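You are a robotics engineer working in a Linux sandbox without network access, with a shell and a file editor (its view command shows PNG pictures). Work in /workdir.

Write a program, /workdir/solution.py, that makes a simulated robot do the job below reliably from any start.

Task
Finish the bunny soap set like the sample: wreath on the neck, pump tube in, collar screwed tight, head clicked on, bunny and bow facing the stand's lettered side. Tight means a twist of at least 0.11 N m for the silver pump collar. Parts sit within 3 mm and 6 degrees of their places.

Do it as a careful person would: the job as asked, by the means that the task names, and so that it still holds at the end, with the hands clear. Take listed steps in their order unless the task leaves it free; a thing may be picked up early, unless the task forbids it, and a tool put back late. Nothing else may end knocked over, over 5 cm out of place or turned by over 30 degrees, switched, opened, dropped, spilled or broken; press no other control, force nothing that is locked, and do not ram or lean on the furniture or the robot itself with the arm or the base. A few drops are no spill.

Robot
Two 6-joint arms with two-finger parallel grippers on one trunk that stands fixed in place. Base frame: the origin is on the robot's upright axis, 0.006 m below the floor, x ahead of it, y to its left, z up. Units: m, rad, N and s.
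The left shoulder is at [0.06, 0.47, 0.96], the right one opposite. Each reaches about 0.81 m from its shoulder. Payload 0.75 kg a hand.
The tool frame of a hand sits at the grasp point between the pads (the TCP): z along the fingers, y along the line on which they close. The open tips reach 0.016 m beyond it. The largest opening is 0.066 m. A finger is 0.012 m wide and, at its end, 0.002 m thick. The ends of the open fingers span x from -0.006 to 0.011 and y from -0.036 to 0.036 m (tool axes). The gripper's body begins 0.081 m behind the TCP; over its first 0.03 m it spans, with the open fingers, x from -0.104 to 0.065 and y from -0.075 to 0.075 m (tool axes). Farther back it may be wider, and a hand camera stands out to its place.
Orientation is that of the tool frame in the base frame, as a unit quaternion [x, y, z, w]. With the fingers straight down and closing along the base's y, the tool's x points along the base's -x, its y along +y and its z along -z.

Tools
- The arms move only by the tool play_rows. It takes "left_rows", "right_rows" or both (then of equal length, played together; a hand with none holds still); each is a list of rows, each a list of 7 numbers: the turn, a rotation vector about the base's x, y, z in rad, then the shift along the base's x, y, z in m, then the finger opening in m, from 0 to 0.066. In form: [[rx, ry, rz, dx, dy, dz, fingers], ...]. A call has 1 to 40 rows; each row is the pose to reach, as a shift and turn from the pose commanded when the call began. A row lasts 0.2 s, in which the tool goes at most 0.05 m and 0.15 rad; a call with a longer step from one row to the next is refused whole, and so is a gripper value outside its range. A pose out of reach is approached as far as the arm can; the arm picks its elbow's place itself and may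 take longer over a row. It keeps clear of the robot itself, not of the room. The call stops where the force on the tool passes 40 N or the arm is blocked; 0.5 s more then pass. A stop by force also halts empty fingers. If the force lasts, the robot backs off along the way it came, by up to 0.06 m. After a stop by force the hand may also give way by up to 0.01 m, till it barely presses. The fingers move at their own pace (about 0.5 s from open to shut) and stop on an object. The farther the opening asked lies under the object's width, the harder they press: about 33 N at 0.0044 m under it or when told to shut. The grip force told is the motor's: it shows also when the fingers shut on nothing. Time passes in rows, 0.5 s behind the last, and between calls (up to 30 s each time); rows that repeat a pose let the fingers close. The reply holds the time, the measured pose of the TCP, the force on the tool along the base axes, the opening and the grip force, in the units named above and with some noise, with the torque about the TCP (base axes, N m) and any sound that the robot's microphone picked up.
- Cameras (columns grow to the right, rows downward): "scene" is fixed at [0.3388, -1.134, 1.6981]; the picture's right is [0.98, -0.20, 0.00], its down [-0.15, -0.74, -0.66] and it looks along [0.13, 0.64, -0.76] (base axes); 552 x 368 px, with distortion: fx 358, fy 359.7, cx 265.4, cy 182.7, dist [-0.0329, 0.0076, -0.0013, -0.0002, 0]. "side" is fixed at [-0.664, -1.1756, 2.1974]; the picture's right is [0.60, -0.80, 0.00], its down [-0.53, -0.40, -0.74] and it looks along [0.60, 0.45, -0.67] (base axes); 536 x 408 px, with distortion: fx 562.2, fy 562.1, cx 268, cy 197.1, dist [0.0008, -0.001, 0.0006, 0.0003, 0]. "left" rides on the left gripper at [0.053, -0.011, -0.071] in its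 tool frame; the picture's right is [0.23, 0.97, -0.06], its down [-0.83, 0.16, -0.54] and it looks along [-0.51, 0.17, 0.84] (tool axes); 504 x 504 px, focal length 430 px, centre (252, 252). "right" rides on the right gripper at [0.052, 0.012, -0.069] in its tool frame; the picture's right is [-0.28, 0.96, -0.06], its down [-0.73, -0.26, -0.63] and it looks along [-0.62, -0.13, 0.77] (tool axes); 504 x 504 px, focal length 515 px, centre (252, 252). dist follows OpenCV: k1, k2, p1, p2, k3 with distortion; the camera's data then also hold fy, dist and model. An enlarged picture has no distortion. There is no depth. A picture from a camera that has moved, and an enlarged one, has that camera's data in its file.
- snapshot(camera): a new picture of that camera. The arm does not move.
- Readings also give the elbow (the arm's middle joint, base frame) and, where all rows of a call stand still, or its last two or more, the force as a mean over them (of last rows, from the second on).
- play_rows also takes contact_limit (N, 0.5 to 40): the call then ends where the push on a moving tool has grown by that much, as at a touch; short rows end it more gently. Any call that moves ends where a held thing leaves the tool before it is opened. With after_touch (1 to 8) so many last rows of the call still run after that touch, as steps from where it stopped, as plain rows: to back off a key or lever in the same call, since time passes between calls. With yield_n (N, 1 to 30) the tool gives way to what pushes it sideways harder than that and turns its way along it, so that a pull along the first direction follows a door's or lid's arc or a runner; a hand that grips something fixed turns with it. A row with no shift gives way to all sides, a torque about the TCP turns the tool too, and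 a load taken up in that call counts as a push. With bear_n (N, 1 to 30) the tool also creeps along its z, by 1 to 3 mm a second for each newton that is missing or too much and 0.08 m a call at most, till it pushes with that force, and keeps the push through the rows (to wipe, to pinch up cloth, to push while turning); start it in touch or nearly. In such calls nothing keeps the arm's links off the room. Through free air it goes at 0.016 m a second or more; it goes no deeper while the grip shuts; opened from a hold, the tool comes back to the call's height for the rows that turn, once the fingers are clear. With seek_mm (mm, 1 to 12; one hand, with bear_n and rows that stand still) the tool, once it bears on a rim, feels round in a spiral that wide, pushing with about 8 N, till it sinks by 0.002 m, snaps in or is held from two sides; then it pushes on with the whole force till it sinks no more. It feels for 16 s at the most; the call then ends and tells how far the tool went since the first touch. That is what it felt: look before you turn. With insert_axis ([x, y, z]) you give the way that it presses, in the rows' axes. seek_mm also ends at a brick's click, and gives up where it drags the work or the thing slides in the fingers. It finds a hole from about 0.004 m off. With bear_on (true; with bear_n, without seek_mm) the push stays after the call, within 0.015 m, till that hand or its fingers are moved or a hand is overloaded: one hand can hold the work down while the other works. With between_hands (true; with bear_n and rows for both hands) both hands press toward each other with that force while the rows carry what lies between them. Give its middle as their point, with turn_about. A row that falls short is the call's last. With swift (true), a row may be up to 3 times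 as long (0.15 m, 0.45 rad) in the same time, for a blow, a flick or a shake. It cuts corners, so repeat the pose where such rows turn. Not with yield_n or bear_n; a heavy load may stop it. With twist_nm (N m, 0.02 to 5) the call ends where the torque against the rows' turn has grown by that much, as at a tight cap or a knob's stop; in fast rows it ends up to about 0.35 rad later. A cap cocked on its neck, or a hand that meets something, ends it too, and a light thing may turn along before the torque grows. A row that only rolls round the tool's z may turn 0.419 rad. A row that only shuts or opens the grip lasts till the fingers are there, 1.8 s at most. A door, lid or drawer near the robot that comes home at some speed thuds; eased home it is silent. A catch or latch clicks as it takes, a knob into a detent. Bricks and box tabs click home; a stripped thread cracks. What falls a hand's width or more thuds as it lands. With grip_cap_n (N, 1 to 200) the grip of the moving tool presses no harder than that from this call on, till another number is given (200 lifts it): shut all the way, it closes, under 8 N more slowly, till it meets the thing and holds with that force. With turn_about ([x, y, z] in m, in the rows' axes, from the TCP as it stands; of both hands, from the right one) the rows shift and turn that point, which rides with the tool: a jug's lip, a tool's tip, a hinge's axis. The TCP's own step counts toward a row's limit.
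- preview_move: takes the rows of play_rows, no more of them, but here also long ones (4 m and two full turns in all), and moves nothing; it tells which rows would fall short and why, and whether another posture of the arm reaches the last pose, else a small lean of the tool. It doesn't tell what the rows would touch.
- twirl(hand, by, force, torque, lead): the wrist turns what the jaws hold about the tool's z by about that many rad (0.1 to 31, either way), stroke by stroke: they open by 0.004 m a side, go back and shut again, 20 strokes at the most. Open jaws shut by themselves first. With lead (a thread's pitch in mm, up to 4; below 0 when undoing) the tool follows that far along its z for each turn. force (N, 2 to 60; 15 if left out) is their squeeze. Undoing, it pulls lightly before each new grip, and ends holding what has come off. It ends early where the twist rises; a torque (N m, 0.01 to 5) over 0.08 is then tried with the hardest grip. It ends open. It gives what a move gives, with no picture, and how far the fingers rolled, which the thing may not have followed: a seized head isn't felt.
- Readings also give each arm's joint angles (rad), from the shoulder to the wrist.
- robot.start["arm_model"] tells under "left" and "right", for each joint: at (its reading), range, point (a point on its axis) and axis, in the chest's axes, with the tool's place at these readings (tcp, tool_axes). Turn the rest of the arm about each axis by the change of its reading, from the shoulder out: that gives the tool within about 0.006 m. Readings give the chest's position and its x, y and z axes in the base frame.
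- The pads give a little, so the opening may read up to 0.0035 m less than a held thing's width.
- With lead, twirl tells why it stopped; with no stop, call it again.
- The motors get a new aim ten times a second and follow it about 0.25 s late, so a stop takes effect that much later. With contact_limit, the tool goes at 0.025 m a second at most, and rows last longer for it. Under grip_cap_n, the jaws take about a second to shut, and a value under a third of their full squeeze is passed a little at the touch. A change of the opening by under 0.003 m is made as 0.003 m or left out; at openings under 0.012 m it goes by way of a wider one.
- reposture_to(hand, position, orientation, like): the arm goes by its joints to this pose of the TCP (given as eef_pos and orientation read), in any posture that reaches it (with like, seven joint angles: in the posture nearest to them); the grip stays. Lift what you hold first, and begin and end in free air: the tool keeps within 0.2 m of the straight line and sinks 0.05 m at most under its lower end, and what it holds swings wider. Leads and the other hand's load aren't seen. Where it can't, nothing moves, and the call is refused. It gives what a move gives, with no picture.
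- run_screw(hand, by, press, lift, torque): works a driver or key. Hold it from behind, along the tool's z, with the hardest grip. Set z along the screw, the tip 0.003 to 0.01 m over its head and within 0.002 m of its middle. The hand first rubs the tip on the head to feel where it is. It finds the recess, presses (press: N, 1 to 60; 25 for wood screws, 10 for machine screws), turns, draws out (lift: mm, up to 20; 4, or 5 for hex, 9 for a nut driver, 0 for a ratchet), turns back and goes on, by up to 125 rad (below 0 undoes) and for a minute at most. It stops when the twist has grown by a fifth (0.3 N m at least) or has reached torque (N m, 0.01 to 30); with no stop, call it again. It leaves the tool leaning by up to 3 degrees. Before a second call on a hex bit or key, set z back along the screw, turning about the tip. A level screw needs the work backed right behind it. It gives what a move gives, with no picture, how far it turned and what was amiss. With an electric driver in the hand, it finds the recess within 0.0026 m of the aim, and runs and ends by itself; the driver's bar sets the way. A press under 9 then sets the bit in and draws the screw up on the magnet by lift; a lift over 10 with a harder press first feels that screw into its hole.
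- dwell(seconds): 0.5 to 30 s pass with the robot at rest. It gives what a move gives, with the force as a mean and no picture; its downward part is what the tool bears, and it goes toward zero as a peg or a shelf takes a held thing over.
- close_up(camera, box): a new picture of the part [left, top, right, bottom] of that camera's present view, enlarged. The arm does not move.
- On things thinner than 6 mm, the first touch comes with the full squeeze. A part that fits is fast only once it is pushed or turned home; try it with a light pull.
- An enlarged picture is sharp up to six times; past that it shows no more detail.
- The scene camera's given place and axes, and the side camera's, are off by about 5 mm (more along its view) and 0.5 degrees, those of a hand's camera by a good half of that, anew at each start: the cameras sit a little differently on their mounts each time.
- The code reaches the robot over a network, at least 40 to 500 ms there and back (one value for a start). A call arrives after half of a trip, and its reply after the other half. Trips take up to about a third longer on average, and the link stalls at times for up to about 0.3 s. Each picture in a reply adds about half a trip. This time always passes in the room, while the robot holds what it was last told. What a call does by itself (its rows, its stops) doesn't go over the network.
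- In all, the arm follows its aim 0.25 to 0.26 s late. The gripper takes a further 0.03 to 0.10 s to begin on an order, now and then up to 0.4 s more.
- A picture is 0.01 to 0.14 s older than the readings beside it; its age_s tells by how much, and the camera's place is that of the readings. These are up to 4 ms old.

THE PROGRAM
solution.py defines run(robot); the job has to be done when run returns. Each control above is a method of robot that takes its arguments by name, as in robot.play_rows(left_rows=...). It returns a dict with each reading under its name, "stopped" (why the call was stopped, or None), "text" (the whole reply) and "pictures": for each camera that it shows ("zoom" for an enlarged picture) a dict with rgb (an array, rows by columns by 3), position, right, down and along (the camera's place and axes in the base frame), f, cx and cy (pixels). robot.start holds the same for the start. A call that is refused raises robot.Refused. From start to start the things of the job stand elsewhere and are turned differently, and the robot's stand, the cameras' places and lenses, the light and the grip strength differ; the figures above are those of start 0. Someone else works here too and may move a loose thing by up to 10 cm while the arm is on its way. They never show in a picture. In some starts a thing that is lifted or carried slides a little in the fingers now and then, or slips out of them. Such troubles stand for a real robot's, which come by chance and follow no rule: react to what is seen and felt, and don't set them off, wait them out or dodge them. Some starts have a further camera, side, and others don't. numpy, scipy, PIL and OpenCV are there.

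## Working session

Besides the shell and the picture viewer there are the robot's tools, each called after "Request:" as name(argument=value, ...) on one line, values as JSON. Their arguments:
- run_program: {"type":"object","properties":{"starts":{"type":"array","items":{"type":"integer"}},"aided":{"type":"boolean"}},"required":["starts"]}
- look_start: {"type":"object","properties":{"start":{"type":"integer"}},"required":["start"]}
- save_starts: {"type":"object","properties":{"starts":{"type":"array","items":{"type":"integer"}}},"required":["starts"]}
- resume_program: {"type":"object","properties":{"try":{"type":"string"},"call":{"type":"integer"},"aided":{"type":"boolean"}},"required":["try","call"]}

Start 0 reads:
time: 0.0
left_eef_pos: [0.364, 0.2054, 1.0304]
left_orientation: [0.002, 1.0, 0.005, -0.005]
left_contact_force: [0.5, -0.3, 0.3]
left_wrist_torque: [0.02, 0.01, 0.02]
left_opening: 0.066
left_gripper_force: 0.1
left_joint angles: [0.717, 0.159, 0.0, 1.466, -0.002, 1.531, 0.714]
left_elbow: [0.1401, 0.4001, 1.247]
right_eef_pos: [0.2776, -0.0764, 1.0606]
right_orientation: [-0.003, 1.0, -0.009, -0.005]
right_contact_force: [-0.1, -0.8, -0.3]
right_wrist_torque: [0.06, 0.01, 0.0]
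right_opening: 0.066
right_gripper_force: 0.1
right_joint angles: [1.066, 0.34, 0.0, 1.107, 0.002, 1.716, 1.059]
right_elbow: [0.1351, -0.333, 1.223]
chest position: [0.0001, -0.0001, 0.96]
chest axes: [[1.0, -0.0003, 0.0], [0.0003, 1.0, 0.0], [0.0, 0.0, 1.0]]
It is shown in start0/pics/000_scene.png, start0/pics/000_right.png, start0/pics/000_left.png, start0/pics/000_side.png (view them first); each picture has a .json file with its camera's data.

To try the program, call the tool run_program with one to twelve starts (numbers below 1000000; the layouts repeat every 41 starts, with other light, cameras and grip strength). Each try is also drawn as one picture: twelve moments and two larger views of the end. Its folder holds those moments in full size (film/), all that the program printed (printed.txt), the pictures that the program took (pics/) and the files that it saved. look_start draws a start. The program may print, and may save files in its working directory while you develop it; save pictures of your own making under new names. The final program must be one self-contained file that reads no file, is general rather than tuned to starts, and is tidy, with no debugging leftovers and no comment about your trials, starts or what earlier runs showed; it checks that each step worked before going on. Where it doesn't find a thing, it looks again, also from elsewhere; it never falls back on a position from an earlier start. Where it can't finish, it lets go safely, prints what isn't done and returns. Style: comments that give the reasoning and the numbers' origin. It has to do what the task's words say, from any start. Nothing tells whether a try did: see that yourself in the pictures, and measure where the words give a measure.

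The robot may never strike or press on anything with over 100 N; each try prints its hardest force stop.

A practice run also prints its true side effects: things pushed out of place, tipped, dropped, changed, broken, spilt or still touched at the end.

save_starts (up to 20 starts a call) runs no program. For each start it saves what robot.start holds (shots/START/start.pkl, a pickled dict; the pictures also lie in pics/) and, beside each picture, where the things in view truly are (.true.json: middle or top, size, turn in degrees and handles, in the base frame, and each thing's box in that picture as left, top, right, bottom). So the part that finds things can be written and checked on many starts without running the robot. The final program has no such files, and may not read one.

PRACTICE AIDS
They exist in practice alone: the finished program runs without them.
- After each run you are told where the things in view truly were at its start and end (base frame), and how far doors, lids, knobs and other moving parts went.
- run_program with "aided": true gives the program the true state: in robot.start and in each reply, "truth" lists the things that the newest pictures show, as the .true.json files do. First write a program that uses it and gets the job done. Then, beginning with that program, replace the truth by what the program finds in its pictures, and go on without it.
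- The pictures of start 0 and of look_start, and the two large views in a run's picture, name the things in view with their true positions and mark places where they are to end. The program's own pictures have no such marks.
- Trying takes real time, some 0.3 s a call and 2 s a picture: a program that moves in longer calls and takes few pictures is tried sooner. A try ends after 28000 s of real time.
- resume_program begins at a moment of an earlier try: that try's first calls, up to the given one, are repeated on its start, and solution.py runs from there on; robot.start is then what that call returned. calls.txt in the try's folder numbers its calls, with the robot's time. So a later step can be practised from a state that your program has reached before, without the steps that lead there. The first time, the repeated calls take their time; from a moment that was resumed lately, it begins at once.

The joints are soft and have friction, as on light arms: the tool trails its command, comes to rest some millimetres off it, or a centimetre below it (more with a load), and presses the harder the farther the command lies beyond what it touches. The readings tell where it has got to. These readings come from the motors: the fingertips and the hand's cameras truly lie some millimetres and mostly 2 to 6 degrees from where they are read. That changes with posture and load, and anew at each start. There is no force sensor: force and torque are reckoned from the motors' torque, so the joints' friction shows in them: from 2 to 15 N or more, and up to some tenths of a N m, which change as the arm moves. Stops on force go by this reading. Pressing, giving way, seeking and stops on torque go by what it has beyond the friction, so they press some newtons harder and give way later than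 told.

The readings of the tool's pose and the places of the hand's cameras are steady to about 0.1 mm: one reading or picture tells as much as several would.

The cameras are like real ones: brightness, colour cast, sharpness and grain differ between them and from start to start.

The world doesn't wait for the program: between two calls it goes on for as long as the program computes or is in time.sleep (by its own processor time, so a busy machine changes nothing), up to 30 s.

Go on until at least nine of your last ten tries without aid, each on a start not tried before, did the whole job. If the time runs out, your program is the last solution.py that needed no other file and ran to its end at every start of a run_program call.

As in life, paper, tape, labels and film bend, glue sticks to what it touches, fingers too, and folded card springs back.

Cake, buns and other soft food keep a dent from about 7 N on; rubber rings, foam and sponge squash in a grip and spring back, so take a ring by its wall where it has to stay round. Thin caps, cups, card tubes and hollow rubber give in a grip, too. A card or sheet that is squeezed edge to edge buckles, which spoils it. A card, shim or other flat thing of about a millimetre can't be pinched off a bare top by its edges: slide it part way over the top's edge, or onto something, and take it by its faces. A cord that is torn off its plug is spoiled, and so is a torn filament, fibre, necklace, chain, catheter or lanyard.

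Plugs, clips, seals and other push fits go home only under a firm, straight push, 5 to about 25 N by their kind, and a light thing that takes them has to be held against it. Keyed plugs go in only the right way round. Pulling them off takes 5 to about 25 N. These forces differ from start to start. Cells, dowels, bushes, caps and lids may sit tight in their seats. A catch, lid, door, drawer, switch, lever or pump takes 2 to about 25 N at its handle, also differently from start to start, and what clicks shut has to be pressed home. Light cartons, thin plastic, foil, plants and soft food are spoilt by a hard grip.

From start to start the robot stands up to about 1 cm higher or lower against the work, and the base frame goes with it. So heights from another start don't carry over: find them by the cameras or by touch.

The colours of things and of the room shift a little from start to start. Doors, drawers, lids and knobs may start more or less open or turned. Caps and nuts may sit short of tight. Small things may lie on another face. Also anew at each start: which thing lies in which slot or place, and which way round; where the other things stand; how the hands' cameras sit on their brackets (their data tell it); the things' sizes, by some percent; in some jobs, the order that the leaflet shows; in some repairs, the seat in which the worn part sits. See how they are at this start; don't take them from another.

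```bash
cd /workdir; ls -laR . | head -50; for f in start0/pics/*.json; do echo $f; cat $f; echo; done; nproc; python3 -c "import cv2, scipy, numpy; print(cv2.__version__, scipy.__version__, numpy.__version__)"; python3 --version
```

```text
.:
total 16
drwxr-xr-x  4 agent agent 4096 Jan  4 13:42 .
drwxr-xr-x 22 root  root  4096 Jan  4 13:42 ..
drwxr-xr-x  2 agent agent 4096 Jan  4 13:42 pics
drwxr-xr-x  3 agent agent 4096 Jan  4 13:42 start0

./pics:
total 8
drwxr-xr-x 2 agent agent 4096 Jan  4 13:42 .
drwxr-xr-x 4 agent agent 4096 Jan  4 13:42 ..

./start0:
total 12
drwxr-xr-x 3 agent agent 4096 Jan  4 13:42 .
drwxr-xr-x 4 agent agent 4096 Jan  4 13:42 ..
drwxr-xr-x 2 agent agent 4096 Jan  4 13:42 pics

./start0/pics:
total 1388
drwxr-xr-x 2 agent agent   4096 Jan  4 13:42 .
drwxr-xr-x 3 agent agent   4096 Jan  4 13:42 ..
-rw-r--r-- 1 agent agent    198 Jan  1  1970 000_left.json
-rw-r--r-- 1 agent agent 372401 Jan  1  1970 000_left.png
-rw-r--r-- 1 agent agent    198 Jan  1  1970 000_right.json
-rw-r--r-- 1 agent agent 322191 Jan  1  1970 000_right.png
-rw-r--r-- 1 agent agent    278 Jan  1  1970 000_scene.json
-rw-r--r-- 1 agent agent 337461 Jan  1  1970 000_scene.png
-rw-r--r-- 1 agent agent    276 Jan  1  1970 000_side.json
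-rw-r--r-- 1 agent agent 359434 Jan  1  1970 000_side.png
start0/pics/000_left.json
{"position": [0.3114, 0.1931, 1.1006], "right": [-0.2263, 0.9715, 0.0716], "down": [0.8345, 0.1554, 0.5287], "along": [0.5025, 0.1795, -0.8458], "f": 429.8, "cx": 252.0, "cy": 252.0, "age_s": 0.082}
start0/pics/000_right.json
{"position": [0.2264, -0.0631, 1.1293], "right": [0.2777, 0.9598, 0.0411], "down": [0.742, -0.2415, 0.6254], "along": [0.6101, -0.1431, -0.7793], "f": 515.2, "cx": 252.0, "cy": 252.0, "age_s": 0.09}
start0/pics/000_scene.json
{"position": [0.3388, -1.134, 1.6981], "right": [0.9797, -0.2006, 0.0], "down": [-0.1514, -0.7397, -0.6556], "along": [0.1315, 0.6423, -0.7551], "f": 358.0, "cx": 265.4, "cy": 182.7, "fy": 359.7, "dist": [-0.0329, 0.0076, -0.0013, -0.0002, 0], "model": "radial", "age_s": 0.085}
start0/pics/000_side.json
{"position": [-0.664, -1.1756, 2.1974], "right": [0.5984, -0.8012, 0.0], "down": [-0.5347, -0.3993, -0.7447], "along": [0.5967, 0.4456, -0.6674], "f": 562.2, "cx": 268.0, "cy": 197.1, "fy": 562.1, "dist": [0.0008, -0.001, 0.0006, 0.0003, 0], "model": "radial", "age_s": 0.062}
2
4.12.0 1.16.1 2.3.5
Python 3.13.15
```

View /workdir/start0/pics/000_scene.png

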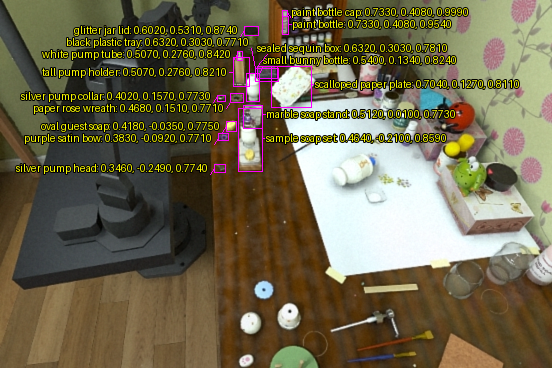

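View /workdir/start0/pics/000_right.png

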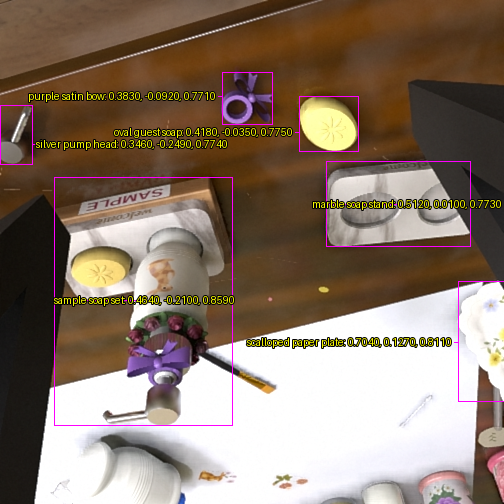

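View /workdir/start0/pics/000_left.png

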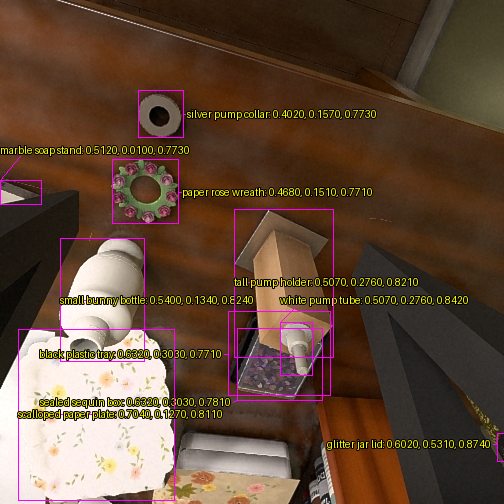

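View /workdir/start0/pics/000_side.png

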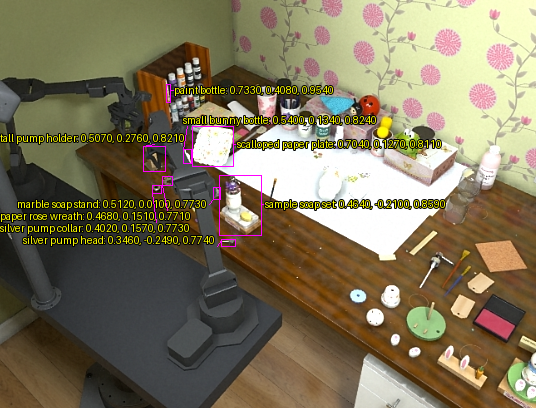

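Request:
save_starts(starts=[0,1,2,3,4,5,6,7,8,9,10,11,12,13,14,15,16,17,18,19])

```text
shots/0: start.pkl, pics/000_scene.true.json, pics/000_right.true.json, pics/000_left.true.json, pics/000_side.true.json
shots/1: start.pkl, pics/000_scene.true.json, pics/000_right.true.json, pics/000_left.true.json, pics/000_side.true.json
shots/2: start.pkl, pics/000_scene.true.json, pics/000_right.true.json, pics/000_left.true.json, pics/000_side.true.json
shots/3: start.pkl, pics/000_scene.true.json, pics/000_right.true.json, pics/000_left.true.json, pics/000_side.true.json
shots/4: start.pkl, pics/000_scene.true.json, pics/000_right.true.json, pics/000_left.true.json, pics/000_side.true.json
shots/5: start.pkl, pics/000_scene.true.json, pics/000_right.true.json, pics/000_left.true.json, pics/000_side.true.json
shots/6: start.pkl, pics/000_scene.true.json, pics/000_right.true.json, pics/000_left.true.json, pics/000_side.true.json
shots/7: start.pkl, pics/000_scene.true.json, pics/000_right.true.json, pics/000_left.true.json, pics/000_side.true.json
shots/8: start.pkl, pics/000_scene.true.json, pics/000_right.true.json, pics/000_left.true.json, pics/000_side.true.json
shots/9: start.pkl, pics/000_scene.true.json, pics/000_right.true.json, pics/000_left.true.json, pics/000_side.true.json
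shots/10: start.pkl, pics/000_scene.true.json, pics/000_right.true.json, pics/000_left.true.json, pics/000_side.true.json
shots/11: start.pkl, pics/000_scene.true.json, pics/000_right.true.json, pics/000_left.true.json, pics/000_side.true.json
shots/12: start.pkl, pics/000_scene.true.json, pics/000_right.true.json, pics/000_left.true.json, pics/000_side.true.json
shots/13: start.pkl, pics/000_scene.true.json, pics/000_right.true.json, pics/000_left.true.json, pics/000_side.true.json
shots/14: start.pkl, pics/000_scene.true.json, pics/000_right.true.json, pics/000_left.true.json, pics/000_side.true.json
shots/15: start.pkl, pics/000_scene.true.json, pics/000_right.true.json, pics/000_left.true.json, pics/000_side.true.json
shots/16: start.pkl, pics/000_scene.true.json, pics/000_right.true.json, pics/000_left.true.json, pics/000_side.true.json
shots/17: start.pkl, pics/000_scene.true.json, pics/000_right.true.json, pics/000_left.true.json, pics/000_side.true.json
shots/18: start.pkl, pics/000_scene.true.json, pics/000_right.true.json, pics/000_left.true.json, pics/000_side.true.json
shots/19: start.pkl, pics/000_scene.true.json, pics/000_right.true.json, pics/000_left.true.json, pics/000_side.true.json
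```

Request:
look_start(start=1)

```text
time: 0.0
left_eef_pos: [0.3695, 0.1946, 1.032]
left_orientation: [0.002, 1.0, 0.005, -0.006]
left_contact_force: [-0.4, 0.3, 0.6]
left_wrist_torque: [0.04, 0.02, 0.0]
left_opening: 0.0659
left_gripper_force: 0.1
left_joint angles: [0.728, 0.197, 0.0, 1.408, 0.0, 1.552, 0.723]
left_elbow: [0.1479, 0.3919, 1.2419]
right_eef_pos: [0.2718, -0.0967, 1.0683]
right_orientation: [-0.002, 1.0, -0.007, -0.004]
right_contact_force: [0.4, -0.9, 0.2]
right_wrist_torque: [-0.03, 0.05, 0.01]
right_opening: 0.0659
right_gripper_force: 0.0
right_joint angles: [1.054, 0.258, 0.0, 1.201, 0.0, 1.698, 1.049]
right_elbow: [0.1259, -0.353, 1.2351]
chest position: [-0.0001, 0.0, 0.9601]
chest axes: [[1.0, 0.0, 0.0], [0.0, 1.0, 0.0], [0.0, 0.0, 1.0]]
head pan, tilt: [0.033, 0.785]
pictures: runs/002_start1/pics/000_scene.png, runs/002_start1/pics/000_right.png, runs/002_start1/pics/000_left.png, runs/002_start1/pics/000_side.png
```

```bash
cd /workdir; for c in scene right left; do python3 -m json.tool --compact shots/0/pics/000_$c.true.json; echo; done; python3 -c "
import pickle
d=pickle.load(open('shots/0/start.pkl','rb'))
for k,v in d.items():
    if k=='pictures':
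        for c,p in v.items(): print(c,{a:(b if a!='rgb' else b.shape) for a,b in p.items()})
    else: print(k,':',v)
"
```

```text
{"time_s":0.0,"things":[{"name":"marble soap stand","centre":[0.512,0.01,0.773],"size":[0.131,0.071,0.015],"yaw":-104.0,"tilt":0,"foot_top_z":[0.765,0.78],"box":[243,105,262,128]},{"name":"small bunny bottle","centre":[0.54,0.134,0.824],"size":[0.055,0.055,0.118],"yaw":108.0,"tilt":0,"foot_top_z":[0.765,0.883],"box":[246,73,259,101]},{"name":"paper rose wreath","centre":[0.468,0.151,0.771],"size":[0.055,0.055,0.01],"yaw":-148.0,"tilt":0,"foot_top_z":[0.765,0.776],"box":[230,93,243,102]},{"name":"white pump tube","centre":[0.507,0.276,0.842],"size":[0.023,0.022,0.141],"yaw":143.0,"tilt":0,"foot_top_z":[0.771,0.912],"box":[237,51,242,60]},{"name":"purple satin bow","centre":[0.383,-0.092,0.771],"size":[0.037,0.027,0.012],"yaw":-163.0,"tilt":0,"foot_top_z":[0.765,0.778],"box":[218,133,228,140]},{"name":"oval guest soap","centre":[0.418,-0.035,0.775],"size":[0.047,0.033,0.019],"yaw":36.0,"tilt":0,"foot_top_z":[0.765,0.784],"box":[226,121,236,131]},{"name":"silver pump collar","centre":[0.402,0.157,0.773],"size":[0.031,0.031,0.015],"yaw":-159.0,"tilt":0,"foot_top_z":[0.765,0.78],"box":[217,95,225,101]},{"name":"silver pump head","centre":[0.346,-0.249,0.774],"size":[0.048,0.02,0.017],"yaw":128.0,"tilt":0,"foot_top_z":[0.765,0.782],"box":[214,164,225,172]},{"name":"tall pump holder","centre":[0.507,0.276,0.821],"size":[0.064,0.064,0.112],"yaw":-107.0,"tilt":0,"foot_top_z":[0.765,0.878],"box":[233,57,249,86]},{"name":"sample soap set","centre":[0.464,-0.21,0.859],"size":[0.14,0.079,0.188],"yaw":-97.0,"tilt":0,"foot_top_z":[0.765,0.953],"box":[238,108,262,171]},{"name":"sealed sequin box","centre":[0.632,0.303,0.781],"size":[0.066,0.084,0.024],"yaw":-96.0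,"tilt":0,"foot_top_z":[0.769,0.793],"box":[257,66,277,78]},{"name":"black plastic tray","centre":[0.632,0.303,0.771],"size":[0.085,0.1,0.012],"yaw":-96.0,"tilt":0,"foot_top_z":[0.765,0.777],"box":[255,68,278,81]},{"name":"scalloped paper plate","centre":[0.704,0.127,0.811],"size":[0.155,0.164,0.009],"yaw":-70.0,"tilt":35,"foot_top_z":[0.759,0.863],"box":[271,66,311,107]},{"name":"paint bottle cap","centre":[0.733,0.408,0.999],"size":[0.027,0.027,0.02],"yaw":-12.0,"tilt":0,"foot_top_z":[0.989,1.009],"box":[282,10,287,16]},{"name":"paint bottle","centre":[0.733,0.408,0.954],"size":[0.034,0.034,0.092],"yaw":-12.0,"tilt":0,"foot_top_z":[0.908,1.0],"box":[282,16,288,34]},{"name":"glitter jar lid","centre":[0.602,0.531,0.874],"size":[0.066,0.066,0.013],"yaw":-45.0,"tilt":0,"foot_top_z":[0.867,0.88],"box":[244,26,258,35]}]}

{"time_s":0.0,"things":[{"name":"marble soap stand","centre":[0.512,0.01,0.773],"size":[0.131,0.071,0.015],"yaw":-104.0,"tilt":0,"foot_top_z":[0.765,0.78],"box":[326,161,470,246]},{"name":"small bunny bottle","centre":[0.54,0.134,0.824],"size":[0.055,0.055,0.118],"yaw":108.0,"tilt":0,"foot_top_z":[0.765,0.883]},{"name":"paper rose wreath","centre":[0.468,0.151,0.771],"size":[0.055,0.055,0.01],"yaw":-148.0,"tilt":0,"foot_top_z":[0.765,0.776]},{"name":"white pump tube","centre":[0.507,0.276,0.842],"size":[0.023,0.022,0.141],"yaw":143.0,"tilt":0,"foot_top_z":[0.771,0.912]},{"name":"purple satin bow","centre":[0.383,-0.092,0.771],"size":[0.037,0.027,0.012],"yaw":-163.0,"tilt":0,"foot_top_z":[0.765,0.778],"box":[222,72,272,124]},{"name":"oval guest soap","centre":[0.418,-0.035,0.775],"size":[0.047,0.033,0.019],"yaw":36.0,"tilt":0,"foot_top_z":[0.765,0.784],"box":[299,96,358,151]},{"name":"silver pump collar","centre":[0.402,0.157,0.773],"size":[0.031,0.031,0.015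],"yaw":-159.0,"tilt":0,"foot_top_z":[0.765,0.78]},{"name":"silver pump head","centre":[0.346,-0.249,0.774],"size":[0.048,0.02,0.017],"yaw":128.0,"tilt":0,"foot_top_z":[0.765,0.782],"box":[0,105,32,164]},{"name":"tall pump holder","centre":[0.507,0.276,0.821],"size":[0.064,0.064,0.112],"yaw":-107.0,"tilt":0,"foot_top_z":[0.765,0.878]},{"name":"sample soap set","centre":[0.464,-0.21,0.859],"size":[0.14,0.079,0.188],"yaw":-97.0,"tilt":0,"foot_top_z":[0.765,0.953],"box":[54,177,232,425]},{"name":"sealed sequin box","centre":[0.632,0.303,0.781],"size":[0.066,0.084,0.024],"yaw":-96.0,"tilt":0,"foot_top_z":[0.769,0.793]},{"name":"black plastic tray","centre":[0.632,0.303,0.771],"size":[0.085,0.1,0.012],"yaw":-96.0,"tilt":0,"foot_top_z":[0.765,0.777]},{"name":"scalloped paper plate","centre":[0.704,0.127,0.811],"size":[0.155,0.164,0.009],"yaw":-70.0,"tilt":35,"foot_top_z":[0.759,0.863],"box":[458,281,504,401]},{"name":"paint bottle cap","centre":[0.733,0.408,0.999],"size":[0.027,0.027,0.02],"yaw":-12.0,"tilt":0,"foot_top_z":[0.989,1.009]},{"name":"paint bottle","centre":[0.733,0.408,0.954],"size":[0.034,0.034,0.092],"yaw":-12.0,"tilt":0,"foot_top_z":[0.908,1.0]},{"name":"glitter jar lid","centre":[0.602,0.531,0.874],"size":[0.066,0.066,0.013],"yaw":-45.0,"tilt":0,"foot_top_z":[0.867,0.88]}]}

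{"time_s":0.0,"things":[{"name":"marble soap stand","centre":[0.512,0.01,0.773],"size":[0.131,0.071,0.015],"yaw":-104.0,"tilt":0,"foot_top_z":[0.765,0.78],"box":[0,180,41,204]},{"name":"small bunny bottle","centre":[0.54,0.134,0.824],"size":[0.055,0.055,0.118],"yaw":108.0,"tilt":0,"foot_top_z":[0.765,0.883],"box":[60,238,144,361]},{"name":"paper rose wreath","centre":[0.468,0.151,0.771],"size":[0.055,0.055,0.01],"yaw":-148.0,"tilt":0,"foot_top_z":[0.765,0.776],"box":[112,159,178,223]},{"name":"white pump tube","centre":[0.507,0.276,0.842],"size":[0.023,0.022,0.141],"yaw":143.0,"tilt":0,"foot_top_z":[0.771,0.912],"box":[280,322,312,375]},{"name":"purple satin bow","centre":[0.383,-0.092,0.771],"size":[0.037,0.027,0.012],"yaw":-163.0,"tilt":0,"foot_top_z":[0.765,0.778]},{"name":"oval guest soap","centre":[0.418,-0.035,0.775],"size":[0.047,0.033,0.019],"yaw":36.0,"tilt":0,"foot_top_z":[0.765,0.784]},{"name":"silver pump collar","centre":[0.402,0.157,0.773],"size":[0.031,0.031,0.015],"yaw":-159.0,"tilt":0,"foot_top_z":[0.765,0.78],"box":[138,90,183,137]},{"name":"silver pump head","centre":[0.346,-0.249,0.774],"size":[0.048,0.02,0.017],"yaw":128.0,"tilt":0,"foot_top_z":[0.765,0.782]},{"name":"tall pump holder","centre":[0.507,0.276,0.821],"size":[0.064,0.064,0.112],"yaw":-107.0,"tilt":0,"foot_top_z":[0.765,0.878],"box":[234,209,333,357]},{"name":"sample soap set","centre":[0.464,-0.21,0.859],"size":[0.14,0.079,0.188],"yaw":-97.0,"tilt":0,"foot_top_z":[0.765,0.953]},{"name":"sealed sequin box","centre":[0.632,0.303,0.781],"size":[0.066,0.084,0.024],"yaw":-96.0,"tilt":0,"foot_top_z":[0.769,0.793],"box":[237,328,322,400]},{"name":"black plastic tray","centre":[0.632,0.303,0.771],"size":[0.085,0.1,0.012],"yaw":-96.0,"tilt":0,"foot_top_z":[0.765,0.777],"box":[228,311,330,395]},{"name":"scalloped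 paper plate","centre":[0.704,0.127,0.811],"size":[0.155,0.164,0.009],"yaw":-70.0,"tilt":35,"foot_top_z":[0.759,0.863],"box":[18,329,174,500]},{"name":"paint bottle cap","centre":[0.733,0.408,0.999],"size":[0.027,0.027,0.02],"yaw":-12.0,"tilt":0,"foot_top_z":[0.989,1.009]},{"name":"paint bottle","centre":[0.733,0.408,0.954],"size":[0.034,0.034,0.092],"yaw":-12.0,"tilt":0,"foot_top_z":[0.908,1.0]},{"name":"glitter jar lid","centre":[0.602,0.531,0.874],"size":[0.066,0.066,0.013],"yaw":-45.0,"tilt":0,"foot_top_z":[0.867,0.88],"box":[497,433,504,461]}]}

stopped : None
text : time: 0.0
left_eef_pos: [0.364, 0.2054, 1.0304]
left_orientation: [0.002, 1.0, 0.005, -0.005]
left_contact_force: [0.5, -0.3, 0.3]
left_wrist_torque: [0.02, 0.01, 0.02]
left_opening: 0.066
left_gripper_force: 0.1
left_joint angles: [0.717, 0.159, 0.0, 1.466, -0.002, 1.531, 0.714]
left_elbow: [0.1401, 0.4001, 1.247]
right_eef_pos: [0.2776, -0.0764, 1.0606]
right_orientation: [-0.003, 1.0, -0.009, -0.005]
right_contact_force: [-0.1, -0.8, -0.3]
right_wrist_torque: [0.06, 0.01, 0.0]
right_opening: 0.066
right_gripper_force: 0.1
right_joint angles: [1.066, 0.34, 0.0, 1.107, 0.002, 1.716, 1.059]
right_elbow: [0.1351, -0.333, 1.223]
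chest position: [0.0001, -0.0001, 0.96]
chest axes: [[1.0, -0.0003, 0.0], [0.0003, 1.0, 0.0], [0.0, 0.0, 1.0]]
time : 0.0
left_eef_pos : [0.364, 0.2054, 1.0304]
left_orientation : [0.002, 1.0, 0.005, -0.005]
left_contact_force : [0.5, -0.3, 0.3]
left_wrist_torque : [0.02, 0.01, 0.02]
left_opening : 0.066
left_gripper_force : 0.1
left_joint angles : [0.717, 0.159, 0.0, 1.466, -0.002, 1.531, 0.714]
left_elbow : [0.1401, 0.4001, 1.247]
right_eef_pos : [0.2776, -0.0764, 1.0606]
right_orientation : [-0.003, 1.0, -0.009, -0.005]
right_contact_force : [-0.1, -0.8, -0.3]
right_wrist_torque : [0.06, 0.01, 0.0]
right_opening : 0.066
right_gripper_force : 0.1
right_joint angles : [1.066, 0.34, 0.0, 1.107, 0.002, 1.716, 1.059]
right_elbow : [0.1351, -0.333, 1.223]
chest position : [0.0001, -0.0001, 0.96]
chest axes : [[1.0, -0.0003, 0.0], [0.0003, 1.0, 0.0], [0.0, 0.0, 1.0]]
scene {'position': array([ 0.3388, -1.134 ,  1.6981]), 'right': array([ 0.9797, -0.2006,  0.    ]), 'down': array([-0.1514, -0.7397, -0.6556]), 'along': array([ 0.1315,  0.6423, -0.7551]), 'f': 358.0, 'cx': 265.4, 'cy': 182.7, 'fy': 359.7, 'dist': array([-0.0329,  0.0076, -0.0013, -0.0002,  0.    ]), 'model': 'radial', 'age_s': 0.085, 'rgb': (368, 552, 3)}
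right {'position': array([ 0.2264, -0.0631,  1.1293]), 'right': array([0.2777, 0.9598, 0.0411]), 'down': array([ 0.742 , -0.2415,  0.6254]), 'along': array([ 0.6101, -0.1431, -0.7793]), 'f': 515.2, 'cx': 252.0, 'cy': 252.0, 'age_s': 0.09, 'rgb': (504, 504, 3)}
left {'position': array([0.3114, 0.1931, 1.1006]), 'right': array([-0.2263,  0.9715,  0.0716]), 'down': array([0.8345, 0.1554, 0.5287]), 'along': array([ 0.5025,  0.1795, -0.8458]), 'f': 429.8, 'cx': 252.0, 'cy': 252.0, 'age_s': 0.082, 'rgb': (504, 504, 3)}
side {'position': array([-0.664 , -1.1756,  2.1974]), 'right': array([ 0.5984, -0.8012,  0.    ]), 'down': array([-0.5347, -0.3993, -0.7447]), 'along': array([ 0.5967,  0.4456, -0.6674]), 'f': 562.2, 'cx': 268.0, 'cy': 197.1, 'fy': 562.1, 'dist': array([ 0.0008, -0.001 ,  0.0006,  0.0003,  0.    ]), 'model': 'radial', 'age_s': 0.062, 'rgb': (408, 536, 3)}
arm_model : {'left': {'at': [0.71716, 0.15917, 0.0, 1.46695, -0.00087, 1.53083, 0.71349], 'range': [[-3.05433, 3.05433], [-1.81514, 1.22173], [0.0, 0.0], [0.03491, 3.10669], [-3.05433, 3.05433], [-1.8326, 2.19911], [-3.05433, 3.05433]], 'point': [[0.06, 0.47, -0.0481], [0.06, 0.47, 0.0], [0.06, 0.47, 0.0], [0.1402, 0.4001, 0.2868], [0.2907, 0.2688, 0.2757], [0.3659, 0.2032, 0.2702], [0.3648, 0.2043, 0.1654]], 'axis': [[0.0, 0.0, -1.0], [0.6572, 0.7537, 0.0], [0.0, 0.0, 0.0], [0.6572, 0.7537, 0.0], [-0.7525, 0.6562, 0.0553], [0.6573, 0.7537, 0.0009], [0.011, -0.0108, 0.9999]], 'slides': [False, False, False, False, False, False, False], 'tcp': [0.3638, 0.2054, 0.0704], 'tool_axes': [[-0.9999, 0.0028, 0.0102], [0.0029, 0.9999, 0.0107], [-0.0102, 0.0108, -0.9999]]}, 'right': {'at': [1.06552, 0.33999, 0.0, 1.10602, 0.00087, 1.71531, 1.05976], 'range': [[-3.05433, 3.05433], [-1.81514, 1.22173], [0.0, 0.0], [0.03491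, 3.10669], [-3.05433, 3.05433], [-1.8326, 2.19911], [-3.05433, 3.05433]], 'point': [[0.06, -0.47, -0.048], [0.06, -0.47, 0.0], [0.06, -0.47, 0.0], [0.1356, -0.3333, 0.263], [0.2316, -0.1597, 0.2879], [0.2797, -0.0729, 0.3003], [0.2786, -0.0746, 0.1956]], 'axis': [[0.0, 0.0, 1.0], [-0.8751, 0.484, 0.0], [0.0, 0.0, 0.0], [-0.8751, 0.484, 0.0], [0.4802, 0.8682, 0.1245], [-0.8751, 0.4839, 0.0009], [-0.0103, -0.0168, -0.9998]], 'slides': [False, False, False, False, False, False, False], 'tcp': [0.2777, -0.0762, 0.1006], 'tool_axes': [[-0.9999, -0.0051, 0.0096], [-0.0053, 0.9998, -0.0168], [-0.0095, -0.0168, -0.9998]]}}
```

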